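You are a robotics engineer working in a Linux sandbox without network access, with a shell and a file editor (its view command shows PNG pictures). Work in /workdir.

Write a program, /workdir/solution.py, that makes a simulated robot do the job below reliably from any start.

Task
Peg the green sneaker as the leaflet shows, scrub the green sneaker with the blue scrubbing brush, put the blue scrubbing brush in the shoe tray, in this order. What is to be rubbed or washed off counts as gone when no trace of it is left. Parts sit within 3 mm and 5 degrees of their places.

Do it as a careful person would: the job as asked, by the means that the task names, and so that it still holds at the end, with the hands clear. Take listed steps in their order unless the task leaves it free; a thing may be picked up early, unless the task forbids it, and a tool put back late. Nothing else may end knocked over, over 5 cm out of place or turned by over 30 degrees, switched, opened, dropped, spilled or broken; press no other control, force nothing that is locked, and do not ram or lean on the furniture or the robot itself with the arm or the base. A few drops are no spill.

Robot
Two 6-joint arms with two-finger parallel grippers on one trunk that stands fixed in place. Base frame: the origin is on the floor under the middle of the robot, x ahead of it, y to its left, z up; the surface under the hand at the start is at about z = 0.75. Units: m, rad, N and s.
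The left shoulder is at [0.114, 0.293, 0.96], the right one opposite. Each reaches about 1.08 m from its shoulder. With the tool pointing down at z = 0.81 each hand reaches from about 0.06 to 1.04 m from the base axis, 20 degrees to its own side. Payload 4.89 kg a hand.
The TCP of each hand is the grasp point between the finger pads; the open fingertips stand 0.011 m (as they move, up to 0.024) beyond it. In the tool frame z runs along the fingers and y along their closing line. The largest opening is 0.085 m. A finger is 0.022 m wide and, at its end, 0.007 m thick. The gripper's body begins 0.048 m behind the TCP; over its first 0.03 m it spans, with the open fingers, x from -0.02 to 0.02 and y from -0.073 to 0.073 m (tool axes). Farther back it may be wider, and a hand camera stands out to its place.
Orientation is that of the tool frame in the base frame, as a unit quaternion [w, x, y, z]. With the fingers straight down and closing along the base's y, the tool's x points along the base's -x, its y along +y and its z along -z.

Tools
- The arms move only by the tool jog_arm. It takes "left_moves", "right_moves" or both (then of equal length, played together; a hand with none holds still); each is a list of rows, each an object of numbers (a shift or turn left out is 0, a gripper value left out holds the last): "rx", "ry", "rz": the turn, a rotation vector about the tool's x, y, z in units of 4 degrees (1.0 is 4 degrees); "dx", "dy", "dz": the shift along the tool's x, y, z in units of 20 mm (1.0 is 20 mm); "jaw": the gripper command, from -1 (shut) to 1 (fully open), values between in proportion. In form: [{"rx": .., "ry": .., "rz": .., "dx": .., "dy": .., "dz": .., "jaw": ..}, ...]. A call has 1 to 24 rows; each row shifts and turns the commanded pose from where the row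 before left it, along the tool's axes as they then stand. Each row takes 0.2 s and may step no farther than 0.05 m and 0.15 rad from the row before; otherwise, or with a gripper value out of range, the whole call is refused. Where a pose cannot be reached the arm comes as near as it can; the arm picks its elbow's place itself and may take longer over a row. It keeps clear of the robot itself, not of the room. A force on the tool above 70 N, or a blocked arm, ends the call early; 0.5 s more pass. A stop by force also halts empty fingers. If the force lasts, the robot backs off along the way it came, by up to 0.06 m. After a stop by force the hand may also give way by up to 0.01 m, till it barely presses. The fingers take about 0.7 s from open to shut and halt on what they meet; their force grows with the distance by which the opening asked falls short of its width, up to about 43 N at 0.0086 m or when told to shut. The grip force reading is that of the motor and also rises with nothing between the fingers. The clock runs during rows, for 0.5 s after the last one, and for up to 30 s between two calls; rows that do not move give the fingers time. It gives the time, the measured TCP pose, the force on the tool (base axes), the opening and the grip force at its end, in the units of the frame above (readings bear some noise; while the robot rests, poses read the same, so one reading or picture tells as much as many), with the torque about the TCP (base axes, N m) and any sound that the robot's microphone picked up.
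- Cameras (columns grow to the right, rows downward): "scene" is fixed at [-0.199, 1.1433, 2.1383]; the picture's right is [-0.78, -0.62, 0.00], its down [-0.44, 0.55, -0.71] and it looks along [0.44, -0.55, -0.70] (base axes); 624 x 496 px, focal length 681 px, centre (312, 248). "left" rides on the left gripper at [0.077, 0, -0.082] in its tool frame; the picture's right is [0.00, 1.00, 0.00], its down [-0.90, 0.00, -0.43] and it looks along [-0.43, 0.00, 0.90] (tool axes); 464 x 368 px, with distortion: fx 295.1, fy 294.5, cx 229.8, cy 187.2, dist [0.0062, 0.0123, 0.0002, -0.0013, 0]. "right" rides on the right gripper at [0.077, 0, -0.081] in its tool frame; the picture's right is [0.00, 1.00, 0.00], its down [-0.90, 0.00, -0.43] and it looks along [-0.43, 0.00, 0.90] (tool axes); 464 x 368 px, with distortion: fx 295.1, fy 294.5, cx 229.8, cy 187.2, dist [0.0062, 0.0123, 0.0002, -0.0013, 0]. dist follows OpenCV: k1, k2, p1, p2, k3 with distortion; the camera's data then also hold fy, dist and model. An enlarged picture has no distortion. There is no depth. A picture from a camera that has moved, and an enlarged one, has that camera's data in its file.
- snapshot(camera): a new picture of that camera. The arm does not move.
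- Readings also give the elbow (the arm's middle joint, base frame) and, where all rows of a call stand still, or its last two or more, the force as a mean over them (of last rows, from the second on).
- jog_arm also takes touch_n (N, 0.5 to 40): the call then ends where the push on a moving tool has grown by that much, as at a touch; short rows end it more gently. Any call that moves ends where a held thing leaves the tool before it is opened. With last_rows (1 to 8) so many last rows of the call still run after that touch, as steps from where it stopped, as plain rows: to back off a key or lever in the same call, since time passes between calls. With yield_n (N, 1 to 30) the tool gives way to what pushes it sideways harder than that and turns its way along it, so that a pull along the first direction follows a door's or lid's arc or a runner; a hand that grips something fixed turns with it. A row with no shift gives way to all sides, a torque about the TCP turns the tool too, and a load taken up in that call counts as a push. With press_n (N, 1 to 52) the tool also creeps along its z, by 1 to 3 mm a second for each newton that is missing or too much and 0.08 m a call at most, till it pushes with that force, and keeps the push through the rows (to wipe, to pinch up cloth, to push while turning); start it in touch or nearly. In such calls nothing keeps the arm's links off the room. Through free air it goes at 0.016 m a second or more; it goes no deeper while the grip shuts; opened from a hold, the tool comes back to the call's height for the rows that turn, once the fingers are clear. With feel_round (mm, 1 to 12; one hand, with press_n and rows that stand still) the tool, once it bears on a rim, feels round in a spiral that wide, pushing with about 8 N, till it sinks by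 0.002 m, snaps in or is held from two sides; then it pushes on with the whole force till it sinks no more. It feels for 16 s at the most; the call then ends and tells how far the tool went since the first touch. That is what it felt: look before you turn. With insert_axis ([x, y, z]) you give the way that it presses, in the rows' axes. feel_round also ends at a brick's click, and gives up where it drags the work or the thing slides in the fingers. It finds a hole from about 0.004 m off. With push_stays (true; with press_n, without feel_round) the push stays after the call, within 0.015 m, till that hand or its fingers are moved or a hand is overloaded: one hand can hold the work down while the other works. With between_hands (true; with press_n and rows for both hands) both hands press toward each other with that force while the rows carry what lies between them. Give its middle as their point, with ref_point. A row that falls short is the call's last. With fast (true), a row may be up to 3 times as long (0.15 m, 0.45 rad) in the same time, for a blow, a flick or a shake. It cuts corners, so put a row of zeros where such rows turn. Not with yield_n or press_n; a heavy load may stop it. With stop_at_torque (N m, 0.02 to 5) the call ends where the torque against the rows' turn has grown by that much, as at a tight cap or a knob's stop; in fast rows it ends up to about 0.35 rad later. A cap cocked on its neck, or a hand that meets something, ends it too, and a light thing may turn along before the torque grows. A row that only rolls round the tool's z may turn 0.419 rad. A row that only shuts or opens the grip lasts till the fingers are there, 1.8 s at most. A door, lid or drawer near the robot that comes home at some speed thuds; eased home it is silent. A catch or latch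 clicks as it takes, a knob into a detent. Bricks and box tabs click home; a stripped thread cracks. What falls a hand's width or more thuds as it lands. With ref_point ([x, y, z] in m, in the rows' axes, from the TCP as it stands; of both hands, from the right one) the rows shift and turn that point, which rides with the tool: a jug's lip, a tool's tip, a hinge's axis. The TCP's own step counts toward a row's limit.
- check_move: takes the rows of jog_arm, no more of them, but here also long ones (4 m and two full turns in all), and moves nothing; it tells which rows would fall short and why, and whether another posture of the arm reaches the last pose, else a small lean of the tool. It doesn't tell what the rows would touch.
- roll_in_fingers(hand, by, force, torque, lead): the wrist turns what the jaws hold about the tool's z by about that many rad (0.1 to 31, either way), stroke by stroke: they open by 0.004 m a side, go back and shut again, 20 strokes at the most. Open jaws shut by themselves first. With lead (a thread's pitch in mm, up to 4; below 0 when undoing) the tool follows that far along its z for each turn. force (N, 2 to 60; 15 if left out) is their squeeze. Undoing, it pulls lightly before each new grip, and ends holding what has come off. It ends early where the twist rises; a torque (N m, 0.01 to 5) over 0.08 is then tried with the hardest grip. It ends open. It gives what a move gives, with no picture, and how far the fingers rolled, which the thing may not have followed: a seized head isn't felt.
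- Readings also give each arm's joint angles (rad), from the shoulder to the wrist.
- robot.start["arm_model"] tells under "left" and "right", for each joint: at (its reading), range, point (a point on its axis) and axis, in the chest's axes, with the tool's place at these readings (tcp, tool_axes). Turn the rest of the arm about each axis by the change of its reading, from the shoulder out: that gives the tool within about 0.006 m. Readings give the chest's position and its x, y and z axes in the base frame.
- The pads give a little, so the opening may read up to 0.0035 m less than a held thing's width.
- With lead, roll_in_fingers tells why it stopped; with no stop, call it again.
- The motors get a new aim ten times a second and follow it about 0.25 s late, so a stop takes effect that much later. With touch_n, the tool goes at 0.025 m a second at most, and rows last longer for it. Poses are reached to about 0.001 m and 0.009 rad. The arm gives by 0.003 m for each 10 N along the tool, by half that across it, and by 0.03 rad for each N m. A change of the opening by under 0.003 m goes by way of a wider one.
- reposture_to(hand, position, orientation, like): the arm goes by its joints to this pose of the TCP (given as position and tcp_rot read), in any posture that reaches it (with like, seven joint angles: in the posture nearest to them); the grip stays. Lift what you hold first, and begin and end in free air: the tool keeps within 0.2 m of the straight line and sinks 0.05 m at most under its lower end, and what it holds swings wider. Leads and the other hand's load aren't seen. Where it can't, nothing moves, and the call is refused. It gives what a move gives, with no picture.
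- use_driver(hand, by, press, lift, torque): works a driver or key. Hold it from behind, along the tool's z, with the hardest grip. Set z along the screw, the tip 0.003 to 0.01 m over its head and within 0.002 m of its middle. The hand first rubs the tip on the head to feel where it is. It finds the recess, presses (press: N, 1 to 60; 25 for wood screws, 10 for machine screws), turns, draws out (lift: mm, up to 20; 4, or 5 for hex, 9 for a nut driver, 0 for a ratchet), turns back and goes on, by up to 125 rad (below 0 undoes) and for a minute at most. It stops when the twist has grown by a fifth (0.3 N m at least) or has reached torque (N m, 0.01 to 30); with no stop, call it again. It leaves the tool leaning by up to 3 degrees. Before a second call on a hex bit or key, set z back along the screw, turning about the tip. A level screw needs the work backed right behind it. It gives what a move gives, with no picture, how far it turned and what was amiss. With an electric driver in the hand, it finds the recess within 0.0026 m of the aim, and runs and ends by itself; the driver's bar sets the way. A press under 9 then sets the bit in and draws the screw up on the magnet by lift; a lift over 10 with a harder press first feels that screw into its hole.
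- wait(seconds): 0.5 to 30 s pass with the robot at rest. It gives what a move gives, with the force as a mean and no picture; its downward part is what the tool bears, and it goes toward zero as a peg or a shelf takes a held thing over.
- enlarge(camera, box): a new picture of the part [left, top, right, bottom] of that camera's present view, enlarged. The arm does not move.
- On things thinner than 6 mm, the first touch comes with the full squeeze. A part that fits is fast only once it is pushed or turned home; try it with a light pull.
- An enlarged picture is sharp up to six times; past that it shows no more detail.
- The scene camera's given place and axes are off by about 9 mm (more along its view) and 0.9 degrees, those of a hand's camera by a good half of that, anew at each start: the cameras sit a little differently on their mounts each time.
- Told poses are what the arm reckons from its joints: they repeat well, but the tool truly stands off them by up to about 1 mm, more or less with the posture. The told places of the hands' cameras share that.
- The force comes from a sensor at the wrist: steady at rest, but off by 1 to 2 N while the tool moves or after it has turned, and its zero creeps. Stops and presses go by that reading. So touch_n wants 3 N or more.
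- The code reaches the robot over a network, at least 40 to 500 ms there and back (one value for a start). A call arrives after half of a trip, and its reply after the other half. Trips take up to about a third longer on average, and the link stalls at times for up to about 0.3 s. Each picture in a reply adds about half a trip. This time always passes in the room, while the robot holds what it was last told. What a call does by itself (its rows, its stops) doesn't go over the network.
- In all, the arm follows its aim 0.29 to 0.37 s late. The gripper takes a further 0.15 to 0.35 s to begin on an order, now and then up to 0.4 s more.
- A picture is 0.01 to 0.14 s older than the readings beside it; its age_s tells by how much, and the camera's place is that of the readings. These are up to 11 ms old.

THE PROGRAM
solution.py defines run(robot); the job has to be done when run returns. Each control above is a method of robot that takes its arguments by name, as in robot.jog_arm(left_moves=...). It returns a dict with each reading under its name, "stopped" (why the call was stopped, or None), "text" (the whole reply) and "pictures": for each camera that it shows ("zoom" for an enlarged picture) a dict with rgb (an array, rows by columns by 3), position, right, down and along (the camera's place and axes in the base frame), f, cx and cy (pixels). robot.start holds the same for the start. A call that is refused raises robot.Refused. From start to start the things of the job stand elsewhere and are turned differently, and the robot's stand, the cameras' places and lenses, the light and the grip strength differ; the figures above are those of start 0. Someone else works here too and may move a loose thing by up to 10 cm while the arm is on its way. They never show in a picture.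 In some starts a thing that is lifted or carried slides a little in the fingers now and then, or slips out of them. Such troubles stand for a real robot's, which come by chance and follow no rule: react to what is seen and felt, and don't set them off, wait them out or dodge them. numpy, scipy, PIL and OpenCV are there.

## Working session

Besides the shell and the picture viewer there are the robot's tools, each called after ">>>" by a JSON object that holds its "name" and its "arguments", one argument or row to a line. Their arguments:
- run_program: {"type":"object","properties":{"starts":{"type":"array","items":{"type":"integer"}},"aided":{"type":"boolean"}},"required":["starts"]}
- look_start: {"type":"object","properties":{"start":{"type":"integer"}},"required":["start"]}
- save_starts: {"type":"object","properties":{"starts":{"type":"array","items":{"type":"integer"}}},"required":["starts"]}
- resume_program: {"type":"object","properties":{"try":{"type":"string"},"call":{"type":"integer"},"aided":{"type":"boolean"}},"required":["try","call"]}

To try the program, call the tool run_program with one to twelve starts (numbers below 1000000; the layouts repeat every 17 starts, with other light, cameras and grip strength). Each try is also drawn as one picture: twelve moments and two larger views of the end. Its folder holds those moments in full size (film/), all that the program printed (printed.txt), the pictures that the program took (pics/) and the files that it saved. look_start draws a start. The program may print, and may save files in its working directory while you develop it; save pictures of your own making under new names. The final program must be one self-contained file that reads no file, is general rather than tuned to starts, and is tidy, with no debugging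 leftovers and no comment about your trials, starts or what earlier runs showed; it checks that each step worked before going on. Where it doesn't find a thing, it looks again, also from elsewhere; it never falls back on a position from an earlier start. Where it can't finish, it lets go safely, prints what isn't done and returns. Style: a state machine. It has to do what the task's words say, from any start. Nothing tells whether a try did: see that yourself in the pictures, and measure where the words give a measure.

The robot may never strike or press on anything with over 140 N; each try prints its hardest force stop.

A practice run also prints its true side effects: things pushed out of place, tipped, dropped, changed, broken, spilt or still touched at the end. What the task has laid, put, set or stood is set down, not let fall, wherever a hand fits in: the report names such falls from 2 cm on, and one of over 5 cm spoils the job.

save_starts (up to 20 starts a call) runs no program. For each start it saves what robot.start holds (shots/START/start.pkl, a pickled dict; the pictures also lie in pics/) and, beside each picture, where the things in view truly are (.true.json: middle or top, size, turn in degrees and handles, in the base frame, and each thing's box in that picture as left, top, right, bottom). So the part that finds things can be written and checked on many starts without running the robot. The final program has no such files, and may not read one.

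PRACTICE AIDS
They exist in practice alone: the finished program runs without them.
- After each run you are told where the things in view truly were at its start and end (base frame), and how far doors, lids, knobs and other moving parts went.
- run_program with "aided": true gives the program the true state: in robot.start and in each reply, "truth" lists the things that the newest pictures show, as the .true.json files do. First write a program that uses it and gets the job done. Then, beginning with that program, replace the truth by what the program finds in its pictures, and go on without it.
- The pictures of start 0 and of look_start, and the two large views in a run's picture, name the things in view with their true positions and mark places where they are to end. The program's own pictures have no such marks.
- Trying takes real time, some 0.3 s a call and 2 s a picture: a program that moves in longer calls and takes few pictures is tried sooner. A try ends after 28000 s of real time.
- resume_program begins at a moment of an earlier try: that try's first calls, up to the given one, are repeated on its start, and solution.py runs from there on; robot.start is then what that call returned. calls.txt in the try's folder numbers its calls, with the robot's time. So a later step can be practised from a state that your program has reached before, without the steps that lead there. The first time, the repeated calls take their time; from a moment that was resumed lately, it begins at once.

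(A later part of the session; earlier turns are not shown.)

```bash
cd /workdir/dev; cat src/e_job.py
```

```text
# ---------------------------------------------------------------- the job

# Where on the table to look first.
TRAY_AREA, CRADLE_AREA = shift(650, 420, 800), shift(610, 70, 760)
RACK_AREA, BRUSH_AREA = shift(820, 170, 770), shift(570, -420, 760)
SHOULDER = shift(114, 293, 960)
LEFT_HOME, RIGHT_HOME = shift(520, 330, 1080) @ down(), shift(480, -400, 1080) @ down()

# Viewpoints: place, distance, heading, lean, roll.
LEFT_TOUR = [(TRAY_AREA, 460, 0, -5), (TRAY_AREA, 300, 70, 10), (TRAY_AREA, 290, 0, 22),
             (TRAY_AREA, 300, -70, 10), (RACK_AREA, 300, -80, 0, 12), (RACK_AREA, 300, 0, 15),
             (shift(700, 200, 760), 500, 0, -5)]
RIGHT_TOUR = [(BRUSH_AREA, 480, 0, 0), (BRUSH_AREA, 330, 60, 10), (BRUSH_AREA, 310, 0, 22),
              (BRUSH_AREA, 350, -60, 10), (BRUSH_AREA, 400, 0, -10)]
# Further looks for a thing that isn't seen: shift in x and y, distance as a multiple, heading, lean.
SWEEP = [(0, 0, 1, 0, -5), (-60, 0, 1.2, -30, 0), (0, -130, 1, 0, 0), (0, 130, 1, 0, 0),
         (100, 0, 1, 0, 8), (-130, 0, 1, 0, -10)]

# The leaflet's places in the cradle's frame.
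BAR_PLACES = [shift(x, 0, 4) @ turn(z=90) for x in (51, -100)]
SNEAKER_PLACE = shift(0, -2.8, 22)
PEG_PLACES = {name: shift(x, y, SOCKET_TOP) for name, (x, y) in SOCKETS.items()}
SCRUB_DRIFT = np.array([-0.6, -0.8])           # scrubbing shifts the sneaker toward the heel and the fence
BAR_REST = shift(-45, 10, 4) @ turn(z=90)      # where a bar can lie between the pins
BRUSH_REST = shift(330, -60)                   # where both hands reach the brush, beyond the cradle's end
# The way round the sneaker to each socket: a point to pass, the side from which to come, and the
# turn that keeps the wrist and the camera on that side.
PEG_ROUTES = {"heel": ((-185, 130), (-9, 0), 0), "toe": ((180, 65), (9, 0), 180), "lace": ((45, 125), (5, 8), 220)}

# The tool's pose in the frame of the thing that it holds.
BAR_GRIP = shift(z=25) @ down()
SNEAKER_GRIP = shift(71, -44, 65) @ turn(x=2) @ down(-4)
HANDLE_GRIP = shift(10, 0, 25) @ down(180)
HEAD_GRIP = shift(BRUSH_HEAD, 0, 42) @ down(180)
HANDOVER = shift(530, -330, 1040) @ turn(x=110) @ down()

# A lane is a row of stations of the brush on the sneaker: x, y, height, lean toward the toe and
# toward the laces, and how far the head's middle lies heelward of the station. The brush goes to and
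# fro by the stroke (along its handle, across it). Strokes toward the toe would swing the sneaker on
# the bars, so over the forefoot the brush is only pulled, toward the heel.
Lane = namedtuple("Lane", "stations stroke", defaults=[None])
FOREFOOT_LANES = [
    Lane([(119, -40, 93, 28, 3, -14), (119, -40, 93, 28, 3, 8), (105, -40, 99, 19, 3, 8), (85, -42, 104, 8, 2, 8),
          (60, -42, 108, 0, 1, 8), (35, -42, 106, -7, 1, 8), (5, -42, 101, -13, 0, 8)]),
    Lane([(119, -35, 91, 28, 11, -14), (119, -35, 91, 28, 11, 8), (95, -31, 98, 12, 14, 8), (60, -28, 101, 2, 14, 8),
          (25, -22, 100, -5, 12, 8), (0, -12, 95, -5, 10, 8)])]
LANES = {
    "forefoot": FOREFOOT_LANES * 4,
    "heel": [Lane([(5, -42, 101, -13, 0, 0), (-55, -42, 89, -7, 0, 0), (-100, -42, 83, -10, 0, 0)], (0, 10)),
             Lane([(-5, -10, 94, -5, 10, 0), (-30, -8, 91, -5, 6, 0), (-70, -12, 88, -7, 2, 0)], (0, 10)),
             Lane([(-35, -42, 93, -9, 0, 0), (-100, -42, 83, -10, 0, 0), (-115, -42, 79, -17, 0, -3),
                   (-128, -42, 74, -28, 0, -8), (-132, -42, 71, -33, 0, -8)], (15, 0))],
    "collar": [Lane([(-85, 30, 86, -8, 0, 0), (-105, 30, 80, -19, 0, 0), (-120, 30, 74, -32, 0, -2),
                     (-127, 29, 68, -40, 0, -4)], (15, 0))]}
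SCRUB_FORCE = 3.0
SUDS = 0.11   # a panel this much paler than bare green isn't clean

STEPS = ["pegging the sneaker", "scrubbing the sneaker", "putting the brush in the tray"]
# Where to go on after a setback that leaves the hands empty; other states are simply tried again.
EMPTY_HANDED = {
    "take_bar": "check_bars", "set_bar": "check_bars", "retrieve_bar": "check_bars",
    "check_sneaker": "retrieve_sneaker", "take_sneaker": "check_sneaker", "lay_sneaker": "retrieve_sneaker",
    "take_peg": "check_pegs", "set_peg": "check_pegs", "retrieve_peg": "check_pegs", "stand_peg": "retrieve_peg",
    **dict.fromkeys(["take_brush", "hand_over", "scrub", "inspect", "stow", "check_tray"], "retrieve_brush")}
MOST_VISITS, MOST_SETBACKS = 12, 5   # of one state


def peg_grip(height, lean):
    """The grip whose fingertips lie on a peg's axis, at a height over its shoulder."""
    return shift(z=height) @ down(0, lean) @ shift(z=-24)


def facing(tool):
    """Of a grip and its half turn, the one that keeps the wrist near the middle of its range."""
    return tool if -135 < heading_of(tool) < 45 else tool @ turn(z=180)


class Job:
    """The state machine. Each state does one step, checks it and names the next state."""

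    def __init__(self, robot):
        self.whereabouts = []                # the last entry is where to look for a thing that is lost
        self.left = Hand(robot, "left", LEFT_HOME, self.whereabouts)
        self.right = Hand(robot, "right", RIGHT_HOME, self.whereabouts)
        self.troubles = (Setback, robot.Refused)
        # The last known poses of the things.
        self.cradle, self.sneaker, self.tray = CRADLE_AREA, TRAY_AREA, TRAY_AREA
        self.bar, self.peg, self.brush = RACK_AREA, RACK_AREA, BRUSH_AREA
        self.rack = RACK_AREA                # where the last peg was taken from
        self.grip = None                     # the tool's pose in the frame of what it holds
        self.filled, self.place = [], None   # the places done and the one in work
        self.taken = 0                       # how many of the places should be done by now
        self.allowance = np.zeros(2)         # for the sneaker's shift as it is set down
        self.lanes = sum(LANES.values(), [])
        self.undone = list(STEPS)
        self.visits, self.setbacks = Counter(), Counter()

    # -------- finding and seating

    def find(self, hand, shape, near, distance, span=150, wanted=lambda pose: True, count=5):
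        """Look, from one viewpoint after another, for things of a shape. Returns them and the view."""
        for x, y, farther, heading, lean in SWEEP:
            target = shift(x, y) @ near
            view = hand.look_at(target, distance * farther, heading, lean)
            found = [pose for pose in detect(view, shape, target, span, count) if wanted(pose)]
            if found:
                return found, view
        raise Setback("what was looked for wasn't seen")

    def find_fallen(self, hand, shapes, distance):
        """Look from two sides for a thing that may lie askew. Returns its shape, its pose and the views."""
        near = self.whereabouts[-1]
        for x, y, farther, heading, lean in SWEEP:
            target = shift(x, y) @ at_height(near, TABLE + 20)
            view = hand.look_at(target, distance * farther, heading, lean)
            roughs = [rough for rough in detect_askew(view, shapes, target, 150) if self.is_loose(rough[1])]
            if roughs:
                views = [view, hand.look_at(roughs[0][1], distance, heading - 75, 15)]
                fits = [(shape, *fit(views, shape, pose, ASKEW, 12)) for shape, pose in roughs[:8]]
                fits = [(share - apart(pose, near) / 400, shape, pose) for shape, pose, share in fits
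                        if share >= shape.need and self.is_loose(pose) and abs(pose[2, 0]) < 0.75
                        and pose[2, 3] > TABLE - (24 if shape is BRUSH_DOWN else 6)]
                if fits:
                    return *max(fits, key=lambda entry: entry[0])[1:], views
        raise Setback("what has fallen wasn't seen")

    def find_cradle(self):
        (self.cradle, *_), view = self.find(self.left, CRADLE, self.cradle, 350)
        return view

    def find_tray(self):
        (self.tray, *_), view = self.find(self.left, TRAY, at_height(self.tray, 760), 400)
        return view

    def is_loose(self, pose):
        return all(apart(pose, self.cradle @ place) > 12 for place in self.filled)

    def roomiest(self, state, grips, opening):
        """Of some grips in the order of their merit, one with room in the cradle; at each try another."""
        pins = np.concatenate([apply(place, box((-55, 55), (0,), (12,))) for place in BAR_PLACES])
        lines = [line for line, _ in CRADLE.lines[:4]] + [FENCE[[3, 7]], *pins[:, None]]
        lines += [ring(x, y, SOCKET_TOP, 11) for x, y in SOCKETS.values()]
        if close_to(self.sneaker, self.cradle, 20, 20):
            lines += [apply(SNEAKER_PLACE, line) for line in [SNEAKER_OUTLINE, *(line for line, _ in SNEAKER_LINES)]]
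        points = apply(self.cradle, np.concatenate([resample(line, 5) for line in lines]))
        ranked = sorted(grips, key=lambda grip: -min(room(grip, opening, points), 5))
        return ranked[self.setbacks[state] % 3]

    def hover_over(self, hand, shape, pose, grip_for, height, opening):
        """Bring the open hand over a thing and see it there once more. Returns its pose."""
        hand.open(opening)
        hand.travel(shift(z=height) @ grip_for(pose))
        seen, share = fit([hand.look()], shape, pose)
        if share < shape.need or not close_to(seen, pose, 8, 10):
            raise Setback("the thing is no longer where it was seen")
        return seen

    def in_hand(self, shape, slack, slides=(0,), sinks=(0,), in_view=0.3):
        """See how the thing lies in the left hand's fingers, in which it may have slid or swung."""
        view, best, most = self.left.look(), None, 0.0
        for pitch in (0, -8, 8, -16, 16, -24, 24):
            for slide, sink in itertools.product(slides, sinks):
                start = view.tool @ turn(y=pitch) @ inv(self.grip) @ shift(slide, 0, -sink)
                pose, share = fit([view], shape, start, slack, 5.0, in_view, spot(self.grip))
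                if share > most + 0.03:
                    best, most = pose, share
            if most > 0.75:
                break
        if most < 0.45:
            raise Setback("what the hand holds isn't seen in it")
        self.grip = inv(best) @ view.tool
        return best

    def seat(self, goal, depth):
        """Lower a part, which goes on by a depth, and push it home."""
        hand = self.left
        above = shift(z=depth + 9) @ goal
        downward = {"insert_axis": (-goal[2, :3]).tolist()}
        hand.move(above, step=10)
        hand.touch(shift(z=-8) @ goal, 5)
        if depth / 2 < hand.pose[2, 3] - goal[2, 3] < depth + 6:
            hand.press([{}] * 4, 12, feel_round=4, **downward)
        if hand.pose[2, 3] - goal[2, 3] > depth / 2:
            hand.move(above, step=10)
            raise Setback("the part doesn't go home")
        hand.press([{}] * 6, 12, **downward)

    # -------- states: the bars

    def survey(self):
        self.right.park()
        self.left.calibrate(LEFT_TOUR)
        self.find_cradle()
        self.left.correct_height(self.cradle[2, 3] - TABLE)
        return "check_bars"

    def check_bars(self):
        view = self.find_cradle()
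        self.filled, self.place = [], None
        for place in BAR_PLACES[::-1]:
            pose, share = fit([view], BAR, self.cradle @ place)
            if share >= BAR.need and close_to(pose, self.cradle @ place, 2.5, 2):
                self.filled.append(place)
            else:
                self.place = place
        if self.place is None:
            self.filled, self.taken = [], 0
            return "check_sneaker"
        return "retrieve_bar" if len(self.filled) < self.taken else "take_bar"

    def take_bar(self):
        """Grip a bar by its middle; one that lies too near the pegs for that is first drawn out."""
        hand = self.left
        bars, view = self.find(hand, BAR, self.bar, 320, wanted=self.is_loose)
        bar = min(bars, key=lambda pose: pose[0, 3])
        pegs = [(inv(bar) @ peg)[:2, 3] for peg in detect(view, PEG, bar, 130, 6)]
        beside = sorted((peg for peg in pegs if abs(peg[0]) < 100 and abs(peg[1]) < 72), key=norm)
        offset = np.eye(4)
        if beside:
            along, away = beside[0][0], -np.sign(beside[0][1])
            offset = shift(along - np.copysign(32.5, along), 2.5 * away, 11)
        bar = self.hover_over(hand, BAR, bar, lambda pose: facing(pose @ offset @ BAR_GRIP), 75, 40)
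        bar = level(bar, BAR.base)
        hand.take(facing(bar @ offset @ BAR_GRIP), 40, 26, 33, short=2.5)
        self.grip, self.taken, self.bar = inv(bar) @ hand.aim, len(self.filled) + 1, RACK_AREA
        if beside:
            hand.move(bar @ shift(0, 40 * away, 4) @ self.grip, step=8)
            hand.touch(shift(z=-5) @ hand.aim)
            hand.release(44)
            self.taken = len(self.filled)
            return "take_bar"
        self.grip = BAR_GRIP
        hand.move(shift(z=20) @ hand.aim, step=10)
        return "set_bar"

    def set_bar(self):
        hand, place = self.left, self.cradle @ self.place
        hand.travel(place @ shift(4, 0, 43) @ self.grip, 822, step=30)
        self.in_hand(BAR, (10, 1, 4, 1, 6, 1), (0, -8, 8), (0, 6))
        self.seat(place @ self.grip, 12)
        hand.release(44)
        return "check_bars"

    def retrieve_bar(self):
        """Lay a fallen bar on the cradle's floor, and tip it over if it lies on its edge."""
        hand, rest = self.left, self.cradle @ BAR_REST
        shape, bar, _ = self.find_fallen(hand, (BAR, BAR_ON_EDGE), 330)
        bar = facing(unrolled(bar, 9 if shape is BAR else 15) @ down()) @ inv(down())
        grip = self.roomiest("retrieve_bar", [bar @ shift(x) @ BAR_GRIP for x in (0, -22, 22, -44, 44)], 46)
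        hand.open(46)
        hand.travel(shift(z=60) @ grip)
        hand.take(grip, 35, 15, 37, short=8)
        self.grip, on_edge = inv(bar) @ hand.aim, hand.gap < 24
        hand.set_down(rest @ self.grip, 860)
        if on_edge:
            hand.open(44)
            hand.move(at_height(hand.aim, TABLE + 50), step=10)
            hand.touch(hand.aim @ shift(y=-34), 10)
            hand.move(shift(z=30) @ hand.aim, step=15)
        self.bar, self.taken = rest, len(self.filled)
        return "take_bar"

    # -------- states: the sneaker

    def check_sneaker(self):
        """See whether the sneaker lies on the bars as the leaflet shows."""
        on_bars, scrubbed = apart(self.sneaker, self.cradle) < 60, not self.lanes
        shape = SNEAKER._replace(base=TABLE + 22) if on_bars else SNEAKER
        self.whereabouts.append(self.sneaker)
        (self.sneaker, *_), view = self.find(self.left, shape, at_height(self.sneaker, 830), 320, 180)
        if on_bars:
            self.cradle = next(iter(detect(view, CRADLE, self.cradle, 120)), self.cradle)
        place = self.cradle @ SNEAKER_PLACE
        aim = place if scrubbed else place @ shift(*-SCRUB_DRIFT)
        if close_to(self.sneaker, aim, 2.7 if scrubbed else min(1 + 0.3 * self.visits["lay_sneaker"], 2.2), 1.5):
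            return "check_pegs"
        if apart(self.sneaker, aim) < 6 and not scrubbed:
< truncated lines 278-279 >
...rn "take_sneaker"

    def retrieve_sneaker(self):
        self.filled = []
        _, self.sneaker, _ = self.find_fallen(self.left, (SNEAKER,), 400)
        return "take_sneaker"

    def take_sneaker(self):
        """Grip the forefoot, the only part that fits between the fingers."""
        hand = self.left
        seen = self.hover_over(hand, SNEAKER, self.sneaker, lambda pose: pose @ SNEAKER_GRIP, 110, OPEN)
        if apart(seen, self.sneaker) > 4:
            self.sneaker = seen
        hand.take(self.sneaker @ SNEAKER_GRIP, 60, 62, 80, short=8)
        self.grip = inv(self.sneaker) @ hand.aim
        return "lay_sneaker"

    def lay_sneaker(self):
        """Swing the sneaker in line with the cradle, bring it in clear of the fence, and set it down."""
        hand, place = self.left, self.cradle @ SNEAKER_PLACE @ shift(*self.allowance - SCRUB_DRIFT)
        way = [shift(z=16) @ self.sneaker]
        if not close_to(self.sneaker, place, 10, 5):
            way += [level(self.sneaker, TABLE + 85), place @ shift(0, 12, 60), place @ shift(0, 4, 20)]
        if not close_to(self.sneaker, place, 80, 30):
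            way.insert(2, place @ shift(-150, 14, 66))
        for self.sneaker in way:
            hand.move(self.sneaker @ self.grip, step=22 if self.sneaker[2, 3] > TABLE + 60 else 9)
            self.in_hand(SNEAKER, (1.5, 3, 3, 4, 12, 4), in_view=0.07)
        self.sneaker = place
        hand.move(place @ shift(z=10) @ self.grip, step=8)
        if hand.touch(shift(z=-8) @ place @ self.grip, 7) > 16:
            raise Setback("the sneaker met something over the bars")
        hand.release(OPEN, 60)
        return "check_sneaker"

    # -------- states: the pegs

    def check_pegs(self):
        view = self.left.look_at(self.cradle @ shift(z=60), 330, -10, 15)
        self.filled, self.place = [], None
        for name, place in reversed(PEG_PLACES.items()):
            pose, share = fit([view], PEG, self.cradle @ place, (5, 5, 5, 2, 2, 0.01), in_view=0.2)
            if share >= 0.35 and norm((pose - self.cradle @ place)[:3, 3]) < 4:
                self.filled.append(place)
            else:
                self.place = name
        if self.place is not None:
            return "retrieve_peg" if len(self.filled) < self.taken else "take_peg"
        self.mark_done(STEPS[0])
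        return "take_brush" if STEPS[2] in self.undone else "done"

    def take_peg(self):
        hand = self.left
        pegs, _ = self.find(hand, PEG, RACK_AREA @ shift(50), 330, 180, wanted=self.is_loose, count=6)
        peg = max(pegs, key=lambda pose: apart(pose, SHOULDER))
        heading = turn(z=np.degrees(np.arctan2(*(peg - SHOULDER)[1::-1, 3])))
        for lean in (8, 14, 20, 26):
            self.grip = peg_grip(46 if self.place == "lace" else 34, lean)
            if hand.reaches(*(shift(15, 0, z) @ spot(peg) @ heading @ self.grip for z in (55, 0))):
                break

        def grip_for(pose):
            return shift(*pose[:2, 3], PEG.base) @ heading @ self.grip

        hand.take(grip_for(self.hover_over(hand, PEG, peg, grip_for, 68, 36)), 42, 18, 25)
        self.rack, self.taken = hand.aim @ inv(self.grip), len(self.filled) + 1
        hand.move(shift(z=26) @ hand.aim, step=8)
        hand.move(shift(-50, 0, 22) @ hand.aim, step=25)
        return "set_peg"

    def set_peg(self):
        """Carry the peg low, round the sneaker, to its socket."""
        hand, (by, aside, side) = self.left, PEG_ROUTES[self.place]
        place = self.cradle @ PEG_PLACES[self.place] @ turn(z=side)
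        beside = self.cradle @ shift(*aside, 48) @ inv(self.cradle) @ place
        if apart(hand.aim, place) > 40:
            passing = spot(self.cradle @ shift(*by, SOCKET_TOP + 48)) @ turn(z=yaw_of(self.rack))
            hand.move(passing @ self.grip, step=30)
        hand.move(beside @ self.grip, step=30)
        self.peg_in_hand()
        hand.move(beside @ self.grip, step=10)
        self.seat(place @ self.grip, 18.5)
        if apart(self.peg_in_hand(), place) > 5:
            hand.move(shift(z=40) @ hand.aim, step=8)
            self.find_cradle()
            raise Setback("the peg is beside its socket")
        hand.release(30, 75)
        return "check_pegs"

    def retrieve_peg(self):
        """Lay a fallen peg in the tray, with its pin away from the robot."""
        hand = self.left
        self.find_tray()
        rest = shift(*self.tray[:2, 3], TABLE + 4)
        _, peg, views = self.find_fallen(hand, (LYING_PEG,), 300)
        peg = unrolled(peg, 11)
        peg = max(peg, peg @ turn(z=180), key=lambda pose: pin_contrast(views, pose))
        if close_to(peg, rest, 50, 12):
            self.peg = level(peg, TABLE + 4)
            return "stand_peg"
        grips = [facing(peg @ shift(x, 0, 26.5) @ down()) for x in (0, -14, 14, -26, 26)]
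        grips += [grip @ turn(z=180) for grip in grips if abs(heading_of(grip @ turn(z=180))) < 145]
        grip = self.roomiest("retrieve_peg", grips, 36)
        hand.open(36)
        hand.travel(shift(z=70) @ grip)
        hand.take(grip, 35, 18, 25, short=6)
        hand.set_down(rest @ inv(peg) @ hand.aim, 935)
        return "retrieve_peg"

    def stand_peg(self):
        """Grip the lying peg aslant; half a turn of the wrist stands it up, to go back into the rack."""
        hand, self.grip = self.left, peg_grip(32, 45)

        def grip_for(pose):
            return level(pose, TABLE + 4) @ PEG_LYING_DOWN @ turn(z=180) @ self.grip

        hand.take(grip_for(self.hover_over(hand, LYING_PEG, self.peg, grip_for, 60, 40)), 25, 18, 25)
        hand.move(shift(z=90) @ hand.aim, step=15)
        hand.move(hand.aim @ turn(z=90), hand.aim @ turn(z=180), step=30)
        hand.travel(shift(-45, 0, 48) @ self.rack @ self.grip, 890, step=25)
        self.peg_in_hand()
        self.seat(self.rack @ self.grip, 18.5)
        hand.open(34)
        hand.move(hand.aim @ shift(z=-50), step=15)
        self.taken = len(self.filled)
        return "take_peg"

    def peg_in_hand(self):
        return self.in_hand(PEG, (1.5, 0.7, 12, 0.7, 1.5, 0.01), sinks=(0, 8, 16))

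    # -------- states: the brush

    def take_brush(self):
        """The right hand takes the brush, which lies with its bristles up, by the handle."""
        hand = self.right
        self.whereabouts.append(self.brush)
        self.find_tray()
        if not hand.calibrated:
            hand.calibrate(RIGHT_TOUR)
        (brush, *_), _ = self.find(hand, BRUSH_UP, self.brush, 360, 200)
        brush = self.hover_over(hand, BRUSH_UP, brush, lambda pose: level(pose, TABLE) @ HANDLE_GRIP, 110, 45)
        self.brush = level(brush, TABLE)
        hand.take(self.brush @ HANDLE_GRIP, 35, 14, 27)
        return "hand_over"

    def hand_over(self):
        """The right hand turns the brush over and the left takes it by the head."""
        left, right = self.left, self.right
        if right.aim[2, 3] < 1000:
            right.move(shift(z=40) @ right.aim, step=15)
            right.travel(spot(HANDOVER) @ down(), 1000, step=30)
        right.move(HANDOVER, step=35)
        brush = right.aim @ inv(HANDLE_GRIP) @ FLIP
        left.open(70)
        left.move(shift(600, 0, 1100) @ down(), brush @ HEAD_GRIP @ shift(z=-100))
        view = left.look()
        starts = [brush @ shift(10, 0, 24) @ turn(y=pitch) @ shift(slide - 10, 0, -24)
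                  for slide in (0, -12, 12) for pitch in (0, -12, 12)]
        brush, share = max((fit([view], BRUSH_DOWN, start, (10, 3, 2, 3, 6, 2)) for start in starts),
                           key=lambda entry: entry[1])
        if share < 0.5:
            raise Setback("the brush isn't seen in the right hand")
        left.move(brush @ HEAD_GRIP @ shift(z=-30), step=20)
        if left.touch(brush @ HEAD_GRIP, 4) > 5:
            raise Setback("the fingers met something before the brush")
        left.grip(42, 52)
        self.grip, left.put_back_at = HEAD_GRIP, self.place_in_tray() @ HEAD_GRIP
        right.open(50)
        right.move(right.aim @ shift(z=-70), step=25)
        left.move(shift(600, -50, 1030) @ down(), step=30)
        right.park()
        return "scrub"

    def retrieve_brush(self):
        """Take up a fallen brush; if the hand that needs it can't reach it, lay it where both can."""
        self.right.park()
        self.left.park()
        finder = self.left if self.whereabouts[-1][1, 3] > self.cradle[1, 3] - 200 else self.right
        shape, brush, views = self.find_fallen(finder, (BRUSH_UP, BRUSH_DOWN), 380)
        if shape is BRUSH_DOWN:
            brush = brush @ shift(z=18)
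        up = bristles_up(views, brush)
        hand, grip = (self.right, brush @ HANDLE_GRIP) if up else (self.left, brush @ shift(z=-18) @ HEAD_GRIP)
        if hand is not finder:
            finder.park()
        if not hand.reaches(*hand.way_to(grip)):
            grip = facing(brush @ HANDLE_GRIP)
            finder.open(45)
            finder.travel(shift(z=80) @ grip)
            finder.take(grip, 35, 14, 27, short=8)
            finder.set_down(self.cradle @ BRUSH_REST @ shift(z=0 if up else 16) @ inv(brush) @ finder.aim)
            return "retrieve_brush"
        hand.open(45 if up else 70)
        hand.travel(shift(z=80) @ grip)
        hand.take(grip, 35, *((14, 27) if up else (42, 52)), short=8)
        if up:
            return "hand_over"
        self.grip, hand.put_back_at = HEAD_GRIP, self.place_in_tray() @ HEAD_GRIP
        return "scrub" if STEPS[1] in self.undone else "stow"

    def scrub(self):
        hand = self.left
        while self.lanes:
            stations, stroke = self.lanes[0]
            hand.travel(self.on_sneaker(stations[0], lift=25), 935, step=35)
            self.brush_in_hand()
            hand.move(self.on_sneaker(stations[0], lift=9), step=15)
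            if hand.touch(self.on_sneaker(stations[0], lift=-14), 3, 3) < 1:
                raise Setback("the bristles met nothing")
            if stroke:
                stops = [stations[0]] * 4 + list(resample(stations, 3)) + [stations[-1]] * 4
                poses = [self.on_sneaker(stop, np.multiply(stroke, way))
                         for stop, way in zip(stops, itertools.cycle((0, 1, 0, -1)))]
            else:
                poses = [self.on_sneaker(stop) for stop in [stations[0], *resample(stations, 13)]]
            stopped = hand.press(rows_along(poses, 45, 8), SCRUB_FORCE)
            hand.move(hand.aim @ shift(z=-25), step=20)
            if stopped:
                raise Setback(stopped)
            self.lanes.pop(0)
        return "inspect"

    def inspect(self):
        """Look at both ends of the sneaker, past the brush's handle, for what is left of the suds."""
        hand, heading = self.left, yaw_of(self.sneaker) + 90
        views = []
        for (x, aside), roll in itertools.product(((-85, -75), (75, 75)), (-18, 15)):
            hand.travel(hand.viewpoint(self.sneaker @ shift(x, -10, 85), 240, heading, -8, roll) @ shift(y=aside))
            views.append(hand.look())
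        sneaker, share = fit(views, SNEAKER, self.sneaker, in_view=0.2)
        if share < SNEAKER.need:
            raise Setback("the sneaker is no longer where it was")
        self.sneaker = sneaker
        self.lanes = [lane for name, pale in suds_left(views, sneaker).items() if pale > SUDS for lane in LANES[name]]
        if not self.lanes:
            self.mark_done(STEPS[1])
        elif self.visits["inspect"] > 3:
            self.lanes = []
        return "scrub" if self.lanes else "stow"

    def stow(self):
        """Lay the brush in the middle of the tray."""
        hand, place = self.left, self.place_in_tray()
        hand.travel(shift(z=50) @ place @ self.grip, step=30)
        self.brush_in_hand()
        hand.set_down(place @ self.grip, 0)
        return "check_tray"

    def check_tray(self):
        view, place = self.find_tray(), self.place_in_tray()
        brush = next(iter(detect(view, BRUSH_DOWN, place, 100)), None)
        if brush is None or not close_to(brush, place, 35, 20):
            raise Setback("the brush isn't seen in the tray")
        self.mark_done(STEPS[2])
        return "check_sneaker"

    def on_sneaker(self, station, stroke=(0, 0), lift=0.0):
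        """The tool's pose that puts the bristles on a station. The brush is let settle by a few degrees."""
        x, y, z, toeward, laceward, off = station
        head = level(self.sneaker, TABLE + 22) @ shift(x, y, z) @ turn(y=toeward) @ turn(x=-laceward) @ turn(z=-90)
        settled = turn(y=-np.clip(untwist(inv(HEAD_GRIP) @ self.grip)[4], -8, 8))
        return head @ shift(stroke[0] - BRUSH_HEAD, -stroke[1] - off, lift) @ self.grip @ settled

    def brush_in_hand(self):
        return self.in_hand(BRUSH_DOWN, (8, 1, 3, 2, 6, 3), (0, -8, 8, -16, 16), (0, 6))

    def place_in_tray(self):
        return shift(*self.tray[:2, 3], TABLE + 4) @ turn(z=wrap(yaw_of(self.tray), 180, 180))

    # -------- running

    def mark_done(self, step):
        self.undone = [other for other in self.undone if other != step]

    def put_back(self):
        """Set down whatever the hands hold where it is safe."""
        for hand in (self.right, self.left):
            if hand.holding:
                with contextlib.suppress(*self.troubles):
                    hand.set_down(hand.put_back_at)
                self.taken = len(self.filled)

    def recover(self, state):
        """After a setback: try again with what is held, then put it back; lift empty hands clear."""
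        for hand in (self.right, self.left):
            with contextlib.suppress(*self.troubles):
                hand.jog([{}])
        if state.startswith(("take", "retrieve", "stand")) or self.setbacks[state] % 2 == 0:
            self.put_back()
        if self.left.holding or self.right.holding:
            return "scrub" if state == "hand_over" and self.left.holding else state
        for hand in (self.right, self.left):
            if hand.pose[2, 3] < CLEAR:
                with contextlib.suppress(*self.troubles):
                    hand.move(shift(z=40) @ hand.aim, step=15)
        return EMPTY_HANDED.get(state, state)

    def run(self):
        state = "survey"
        while state != "done" and self.visits[state] < MOST_VISITS and self.setbacks[state] < MOST_SETBACKS:
            self.visits[state] += 1
            try:
                state = getattr(self, state)()
            except self.troubles as trouble:
                print(f"Setback in {state}: {trouble}")
                self.setbacks[state] += 1
                state = self.recover(state)
        self.put_back()
        for hand in (self.right, self.left):
            with contextlib.suppress(*self.troubles):
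                hand.park()
        if state != "done" and not self.undone:
            self.undone = STEPS[:1]
        print("Not done: " + "; ".join(self.undone) if self.undone else "The job is done.")


def run(robot):
    Job(robot).run()
```

```bash
cd /workdir/dev; cat src/d_hand.py; cat src/a_head.py
```

```text
# ---------------------------------------------------------------- moving

CLEAR = 950.0   # an empty hand passes over the things on the table at this height
OPEN = 85.0


class Setback(Exception):
    """A step didn't work out."""


def heading_of(tool):
    return wrap(np.degrees(np.arctan2(-tool[0, 1], tool[1, 1])), 20)


def at_height(tool, z):
    return shift(z=z - tool[2, 3]) @ tool


def rows_along(poses, step, swing):
    """Rows of jog_arm that go straight from pose to pose."""
    rows = []
    for a, b in zip(poses, poses[1:]):
        way = untwist(inv(a) @ b)
        count = int(max(norm(way[:3]) / step, norm(way[3:]) / swing)) + 1
        for index in range(count):
            along = Rotation.from_rotvec(-way[3:] * index / count, degrees=True).apply(way[:3])
            values = np.r_[along / 20, way[3:] / 4] / count
            rows.append(dict(zip(("dx", "dy", "dz", "rx", "ry", "rz"), values.tolist())))
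    return rows


def room(tool, opening, points):
    """How far the gripper and its camera stay from some points as they come in along the fingers."""
    local, half = apply(inv(tool), points), opening / 2
    local[:, 1] = abs(local[:, 1])
    parts = [((-11, half - 6), (11, half + 9, 22)), ((-16, 0), (16, half + 34, -19)),
             ((-38, 0), (38, 73, -48)), ((0, 0), (105, 35, -58))]
    return min(np.c_[low - local[:, :2], local - high].max(1).min() for low, high in parts)


class Hand:
    """One arm with its gripper and camera."""

    def __init__(self, robot, side, home, whereabouts):
        self.robot, self.side, self.home, self.whereabouts = robot, side, home, whereabouts
        self.read(robot.start)
        self.aim = self.pose
        self.mount = inv(self.pose) @ camera_pose(robot.start["pictures"][side])
        self.correction = np.eye(4)
        self.calibrated = False
        self.holding, self.put_back_at = False, None

    def read(self, reply):
        w, x, y, z = reply[self.side + "_tcp_rot"]
        self.pose = frame(Rotation.from_quat([x, y, z, w]).as_matrix(),
                          1000 * np.asarray(reply[self.side + "_position"]))
        self.gap = 1000 * reply[self.side + "_finger_gap"]

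    def note_empty(self):
        self.holding = False
        self.whereabouts.append(self.pose)

    def jog(self, rows, **options):
        """Play rows; returns why they were stopped, if they were."""
        for first in range(0, len(rows), 24):
            reply = self.robot.jog_arm(**{self.side + "_moves": rows[first:first + 24]}, **options)
            self.read(reply)
            if self.holding and self.gap < 6:
                self.aim = self.pose
                self.note_empty()
                raise Setback(f"the {self.side} hand lost what it held")
            if reply["stopped"]:
                return reply["stopped"]
        return None

    def reaches(self, *goals):
        rows = rows_along([self.aim, *goals], 2000, 90)
        return "fall short" not in self.robot.check_move(**{self.side + "_moves": rows})["text"]

    def move(self, *goals, step=45.0, strict=True):
        """Go through free air along straight lines."""
        for _ in range(2):
            stopped = self.jog(rows_along([self.aim, *goals], step, 2 + step / 7.5))
            off = untwist(inv(goals[-1]) @ self.pose)
            if not stopped and norm(off[:3]) < 4 and norm(off[3:]) < 2.5:
                self.aim = goals[-1] @ twist(0.3 * off)
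                return
            self.aim, goals = self.pose, goals[-1:]
            if stopped:
                raise Setback(stopped)
        if strict:
            raise Setback(f"the {self.side} hand can't get where it has to")

    def way_to(self, goal, height=CLEAR):
        """The way up to a safe height, across, and down to a goal, turning within the wrist's range."""
        start, end = (at_height(pose, max(pose[2, 3], height)) for pose in (self.aim, goal))
        way = [start] if self.aim[2, 3] < height - 3 else []
        swing = heading_of(end) - heading_of(start)
        if abs(swing) > 150:
            way.append(shift(*(end - start)[:3, 3] / 2) @ spot(start) @ turn(z=swing / 2) @ inv(spot(start)) @ start)
        return way + ([end, goal] if goal[2, 3] < height - 3 else [goal])

    def travel(self, goal, height=CLEAR, **options):
        self.move(*self.way_to(goal, height), **options)

    def park(self):
        self.travel(self.home, strict=False)

    def touch(self, goal, force=4.0, step=5.0):
        """Go slowly till something is met; returns how far short of the goal that was."""
        self.jog(rows_along([self.aim, goal], step, 2), touch_n=force)
        self.aim = self.pose
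        return norm(self.pose[:3, 3] - goal[:3, 3])

    def press(self, rows, force, **options):
        stopped = self.jog(rows, press_n=force, **options)
        self.aim = self.pose
        return stopped

    def open(self, width):
        if self.holding:
            self.note_empty()
        self.jog([{"jaw": 2 * width / OPEN - 1}])

    def take(self, grip, height, least, most, short=4.0):
        """Come down on a thing from a height and grip it."""
        self.move(shift(z=height) @ grip, step=18)
        if self.touch(grip, 5) > short:
            raise Setback(f"the {self.side} hand met something on its way down")
        self.grip(least, most)

    def release(self, width, height=50.0):
        self.open(width)
        self.move(shift(z=height) @ self.aim, step=15, strict=False)

    def set_down(self, goal, height=CLEAR):
        """Carry what the hand holds to a place, lower it till it stands, and let go."""
        self.travel(shift(z=30) @ goal, height, step=25, strict=False)
        self.touch(shift(z=-10) @ goal, 3.5, 4)
        self.release(min(self.gap + 14, OPEN))

    def grip(self, least, most):
        """Shut the fingers on something of a known width."""
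        self.jog([{"jaw": -1.0}])
        if not least < self.gap < most:
            self.open(min(OPEN, most + 8))
            raise Setback(f"the {self.side} hand gripped {self.gap:.0f} mm of nothing known")
        self.holding, self.put_back_at = True, self.pose

    def viewpoint(self, target, distance, heading=0.0, lean=0.0, roll=0.0):
        """The pose from which a place lies in the part of the picture that the fingers leave free."""
        tool = down(heading, lean, roll)
        sight = tool @ self.mount @ turn(x=12) @ shift(z=distance)
        return shift(*(target[:3, 3] - sight[:3, 3])) @ tool

    def look(self):
        picture = self.robot.snapshot(camera=self.side)["pictures"][self.side]
        return View(picture, self.correction, self.mount, self.gap)

    def look_at(self, target, *viewpoint):
        self.travel(self.viewpoint(target, *viewpoint), strict=False)
        return self.look()

    def calibrate(self, tour):
        """Learn how the camera sits on its mount from a tour of viewpoints."""
        self.correction, matches = calibrate([self.look_at(*stop) for stop in tour])
        if matches < 100:
            raise Setback(f"the {self.side} camera's pictures have too little in common")
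        self.calibrated = True

    def correct_height(self, error):
        """The tour leaves the camera's place along the fingers in doubt; a known height settles it."""
        self.correction = inv(self.mount) @ shift(z=error) @ self.mount @ self.correction


"""Peg the green sneaker in its cradle, scrub it, and lay the brush in the shoe tray.

Lengths are in millimetres and angles in degrees; a pose is a 4 x 4 matrix in the base frame.
Things are found by fitting their outlines to the pictures of the two hand cameras.
"""
import contextlib
import itertools
from collections import Counter, namedtuple

import cv2
import numpy as np
from numpy.linalg import inv, norm
from scipy.optimize import least_squares
from scipy.spatial.transform import Rotation

TABLE = 750.0


# ---------------------------------------------------------------- poses

def frame(rotation, position):
    pose = np.eye(4)
    pose[:3, :3], pose[:3, 3] = rotation, position
    return pose


def shift(x=0.0, y=0.0, z=0.0):
    return frame(np.eye(3), (x, y, z))


def twist(step):
    """The pose of a shift step[:3] and a rotation vector step[3:]."""
    return frame(Rotation.from_rotvec(step[3:], degrees=True).as_matrix(), step[:3])


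def untwist(pose):
    return np.r_[pose[:3, 3], Rotation.from_matrix(pose[:3, :3]).as_rotvec(degrees=True)]


def turn(x=0.0, y=0.0, z=0.0):
    return twist(np.array([0, 0, 0, x, y, z], float))


def down(heading=0.0, lean=0.0, roll=0.0):
    """Fingers down and closing across the heading; a lean brings the wrist back."""
    return turn(z=heading) @ turn(x=roll) @ turn(y=180 - lean)


def spot(pose):
    return shift(*pose[:3, 3])


def level(pose, z):
    return shift(*pose[:2, 3], z) @ turn(z=yaw_of(pose))


def unrolled(pose, height):
    """The pose of a rod, whose axis lies at a height over its origin, with its roll taken out."""
    pitch = -np.degrees(np.arcsin(pose[2, 0]))
    return spot(pose @ shift(z=height)) @ turn(z=yaw_of(pose)) @ turn(y=pitch) @ shift(z=-height)


def yaw_of(pose):
    return np.degrees(np.arctan2(pose[1, 0], pose[0, 0]))


def tilt_of(pose):
    return np.degrees(np.arccos(np.clip(pose[2, 2], -1, 1)))


def wrap(angle, middle=0.0, period=360.0):
    return (angle - middle + period / 2) % period + middle - period / 2


def apply(pose, points):
    return np.asarray(points, float) @ pose[:3, :3].T + pose[:3, 3]


def apart(a, b):
    """The level distance between two poses."""
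    return norm(a[:2, 3] - b[:2, 3])


def close_to(a, b, distance, angle, period=360.0):
    return apart(a, b) < distance and abs(wrap(yaw_of(a) - yaw_of(b), 0, period)) < angle


def resample(path, step):
    """The rows of a path, with more between them wherever they lie over a step apart."""
    path = np.asarray(path, float)
    pieces = [np.linspace(a, b, int(norm(b - a) / step) + 1, endpoint=False) for a, b in zip(path, path[1:])]
    return np.concatenate([*pieces, path[-1:]])


def box(x, y, z):
    return np.array(list(itertools.product(x, y, z)), float)


def ring(x, y, z, radius, count=16):
    angle = np.linspace(0, 2 * np.pi, count + 1)
    return np.c_[x + radius * np.cos(angle), y + radius * np.sin(angle), np.full(count + 1, z)]
```

```bash
cd /workdir/dev; W=190 ./lg 029_start36 219 275
```

```text
 219 338.0 jog l 12 [ 599.8 -50.2 1029.8] F [0.2,-2.8,-3.9] M [0.44,0.08,-0.05] gap 0.0468 37.5 
 220 340.1 jog r 24 [ 513.5 -397.8 1032.9] F [0.3,-1.4,-0.6] M [-0.07,0.13,0.2] gap 0.05 0.0 
 221 341.9 jog r 5 [ 503.5 -403.8 1031.2] F [-0.1,-1.0,-0.8] M [0.06,0.11,0.11] gap 0.05 0.0 
 222 344.8 jog r 11 [ 480. -399.8 1080.2] F [-0.6,0.3,-0.8] M [0.01,-0.08,0.08] gap 0.05 0.0 
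 222 344.8 STATE scrub
 223 346.7 jog l 6 [ 610.5 -170.6 946.5] F [1.1,-2.7,-4.8] M [0.68,0.25,-0.01] gap 0.0468 37.6 
 224 347.6 jog l 1 [ 609.3 -171.2 942.7] F [0.8,-2.4,-5.3] M [0.69,0.19,-0.03] gap 0.0468 37.3 
 224 347.6 SETBACK the left hand can't get where it has to
 225 348.5 jog r 1 [ 480. -399.5 1080. ] F [-1.2,0.6,-0.5] M [-0.05,-0.16,0.07] gap 0.05 0.0 
 226 349.4 jog l 1 [ 609.3 -171.2 942.7] F [1.4,-2.4,-5.4] M [0.68,0.27,0.0] gap 0.0468 37.5 
 226 349.4 STATE scrub
 227 350.3 jog l 2 [ 609.3 -171.2 942.7] F [0.9,-2.4,-5.2] M [0.67,0.21,-0.03] gap 0.0468 37.1 
 228 351.2 jog l 1 [ 608.9 -173.2 938.4] F [0.9,-2.0,-5.2] M [0.62,0.21,-0.04] gap 0.0468 37.8 
 228 351.2 SETBACK the left hand can't get where it has to
 229 352.1 jog r 1 [ 479.9 -399.5 1079.9] F [-1.1,0.3,-0.4] M [0.0,-0.15,0.08] gap 0.05 0.1 
 230 353.0 jog l 1 [ 608.9 -173.1 938.5] F [0.7,-2.3,-5.2] M [0.64,0.19,-0.04] gap 0.0468 37.2 
 231 358.5 jog l 24 [788.7 298.6 902.6] F [0.4,-1.6,-3.8] M [0.25,0.12,-0.05] gap 0.0468 37.1 
 232 359.7 jog l 3 [788.9 298.5 828. ] F [0.1,-2.1,-3.8] M [0.33,0.07,-0.03] gap 0.0468 37.5 
 233 362.6 jog l 11 {'touch_n': 3.5} [788.9 298.4 794.9] F [0.5,-0.2,1.3] M [0.01,0.03,-0.01] gap 0.0468 37.7 row 11 (left touch 
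 234 364.1 jog l 1 0.4305882352941177 [788.8 298.4 794.9] F [0.2,0.4,0.2] M [-0.06,0.02,-0.01] gap 0.0604 0.0 
 235 365.6 jog l 4 [788.8 299.2 845.1] F [-0.1,0.2,-0.6] M [-0.01,-0.03,-0.03] gap 0.0604 0.0 
 236 366.9 jog l 3 [789.2 299.3 884.9] F [-0.2,0.5,-0.6] M [-0.06,-0.04,-0.02] gap 0.0604 0.2 
 236 366.9 STATE retrieve_brush
 237 367.8 jog r 1 [ 479.9 -399.5 1080. ] F [-0.8,0.2,-0.5] M [0.03,-0.1,0.08] gap 0.05 0.1 
 238 370.4 jog l 9 [ 521.3 329.9 1081.2] F [-0.1,0.0,-0.3] M [0.02,-0.02,-0.02] gap 0.0604 0.1 
 239 373.3 jog l 7 [ 802.6 299.5 1057.1] F [0.1,0.5,-0.5] M [-0.06,0.0,-0.01] gap 0.0604 0.1 
 240 373.3 askew 10 1.3s
 241 378.3 jog l 10 [ 688.2 380.6 1036.5] F [1.9,1.2,1.6] M [-0.03,0.23,-0.07] gap 0.0604 0.1 
 242 378.3 fit BRUSH_UP (709.4 297.8 770.7 | yaw 179.5 tilt 12.3) q 0.92 d [ 0.1 1.7 8.1 0.4 -5.3 1.1]
 242 378.3 fit BRUSH_DOWN (710.8 294.0 752.7 | yaw 179.6 tilt 11.9) q 0.97 d [ 0.7 6. 4.5 15.3 -3. 0.4]
 242 378.3 fit BRUSH_DOWN (710.9 293.9 752.7 | yaw 179.6 tilt 12.3) q 0.97 d [ 0.8 1.7 2.5 3.3 -1.9 0.4]
 242 378.3 fit BRUSH_UP (709.4 297.8 770.7 | yaw 179.5 tilt 12.4) q 0.92 d [ 0. 0.6 3.4 -2. -3.6 0.8]
 242 378.3 fit BRUSH_DOWN (710.8 294.0 752.7 | yaw 179.6 tilt 11.8) q 0.97 d [ 0.3 7.9 1.8 19.7 -2.2 0.3]
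 242 378.3 fit BRUSH_DOWN (710.8 294.1 752.7 | yaw 179.6 tilt 11.8) q 0.97 d [-0.4 9.9 -1.8 22.8 -1.1 0.3]
 242 378.3 fit BRUSH_UP (709.4 297.8 770.7 | yaw 179.5 tilt 12.4) q 0.92 d [-0.3 -0.8 -1. -4.1 -2.2 0.5]
 242 378.3 fit BRUSH_UP (709.4 297.8 770.7 | yaw 179.5 tilt 12.4) q 0.92 d [-0.9 -2.8 -5.9 -6.5 -0.6 0.1]
 242 378.3 bristles_up False
 244 380.1 jog l 1 0.6470588235294117 [ 688.2 380.6 1036.6] F [2.1,1.2,1.5] M [-0.04,0.24,-0.08] gap 0.0704 0.1 
 245 383.3 jog l 12 [788.4 302.8 876.5] F [-0.3,0.5,0.6] M [-0.05,-0.06,0.0] gap 0.0704 0.0 
 246 384.6 jog l 3 [788.5 302.7 832.2] F [0.5,0.0,1.0] M [0.03,0.05,-0.01] gap 0.0704 0.0 
 247 386.9 jog l 8 {'touch_n': 5} [788.2 302.4 796.5] F [-0.6,-0.1,0.1] M [0.03,-0.08,0.02] gap 0.0704 0.0 
 248 389.1 jog l 1 -1.0 [788.2 302.4 796.4] F [-0.1,-0.1,0.0] M [0.01,-0.01,0.0] gap 0.048 37.4 
 248 389.1 STATE scrub
 249 393.7 jog l 20 [ 618.8 -162. 935.8] F [0.1,-0.8,-2.9] M [0.28,0.04,-0.03] gap 0.0476 36.3 
 250 394.6 jog l 1 [ 617.3 -163.7 933. ] F [0.2,-0.6,-3.1] M [0.25,0.06,-0.05] gap 0.0476 36.1 
 250 394.6 SETBACK the left hand can't get where it has to
 251 395.5 jog r 1 [ 479.9 -399.5 1080. ] F [-0.3,0.6,-0.6] M [-0.04,0.0,0.07] gap 0.05 0.2 
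 252 396.4 jog l 1 [ 617.4 -163.7 932.9] F [0.1,-0.8,-3.0] M [0.27,0.04,-0.05] gap 0.0476 35.9 
 252 396.4 STATE scrub
 253 397.3 jog l 2 [ 617. -164.7 932.7] F [0.6,-0.6,-2.9] M [0.24,0.12,-0.01] gap 0.0476 36.7 
 254 398.2 jog l 1 [ 615.1 -167. 930.5] F [-0.4,-0.3,-2.9] M [0.19,-0.02,-0.06] gap 0.0476 36.7 
 254 398.2 SETBACK the left hand can't get where it has to
 255 399.1 jog r 1 [ 479.9 -399.5 1080. ] F [-0.6,-0.1,-0.9] M [0.05,-0.06,0.07] gap 0.05 0.0 
 256 400.0 jog l 1 [ 615.1 -167. 930.6] F [-0.2,-0.5,-2.8] M [0.21,0.0,-0.05] gap 0.0476 36.6 
 257 400.9 jog l 24 [ 614.2 -165.6 939.6] F [-0.4,-0.4,-3.3] M [0.24,-0.02,-0.07] gap 0.0476 36.6 
 258 402.0 jog l 2 [ 613.6 -149.2 905.7] F [2.4,-12.0,15.0] M [-0.07,0.14,0.03] gap 0.0476 35.2 
 259 405.8 jog l 20 [745.3 165.7 873. ] F [6.7,-6.8,2.0] M [0.04,-0.15,-0.17] gap 0.0476 36.2 row 17 (left hand): the force on the tool passed its limit at 72 N (th {'stops so far': '1,the h
 259 405.8 STATE scrub
 260 410.0 jog l 14 [ 619.5 -157.8 933.3] F [-0.4,-0.7,-3.2] M [0.3,-0.01,-0.08] gap 0.0472 35.0 {'stops so far': '1,the hardest at 72 N'}
 261 410.9 jog l 1 [ 617.1 -161.4 929.8] F [0.2,-0.5,-3.0] M [0.25,0.06,-0.04] gap 0.0472 35.3 {'stops so far': '1,the hardest at 72 N'}
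 261 410.9 SETBACK the left hand can't get where it has to
 262 411.8 jog r 1 [ 479.7 -399.4 1079.7] F [-1.0,0.1,-1.0] M [0.03,-0.12,0.07] gap 0.05 0.0 {'stops so far': '1,the hardest at 72 N'}
 263 412.7 jog l 1 [ 617.2 -161.3 930. ] F [0.2,-0.5,-3.3] M [0.27,0.07,-0.04] gap 0.0472 34.9 {'stops so far': '1,the hardest at 72 N'}
 264 413.7 jog l 24 [ 616.2 -160.8 939.7] F [0.3,-0.6,-3.7] M [0.32,0.08,-0.04] gap 0.0472 34.6 {'stops so far': '1,the hardest at 72 N'}
 265 415.7 jog l 2 [ 615.2 -139.5 894.3] F [-0.2,-0.7,-2.9] M [0.27,0.01,-0.04] gap 0.0472 34.9 {'stops so far': '1,the hardest at 72 N'}
 266 418.3 jog l 20 [685.9 21.8 886. ] F [-0.1,-0.6,-2.1] M [0.12,0.02,-0.04] gap 0.0468 33.2 row 11 (left hand): the force on the tool passed its limit at 77 N (th {'stops so far': '2,the h
 267 419.2 jog r 1 [ 479.8 -399.9 1079.8] F [-0.8,0.7,-0.8] M [-0.05,-0.09,0.06] gap 0.05 0.1 {'stops so far': '2,the hardest at 77 N'}
 268 422.1 jog l 11 [ 520.3 330.4 1079.3] F [0.3,-0.4,-2.1] M [0.07,0.03,-0.03] gap 0.0468 37.3 {'stops so far': '2,the hardest at 77 N'}
 268 422.1 END
```

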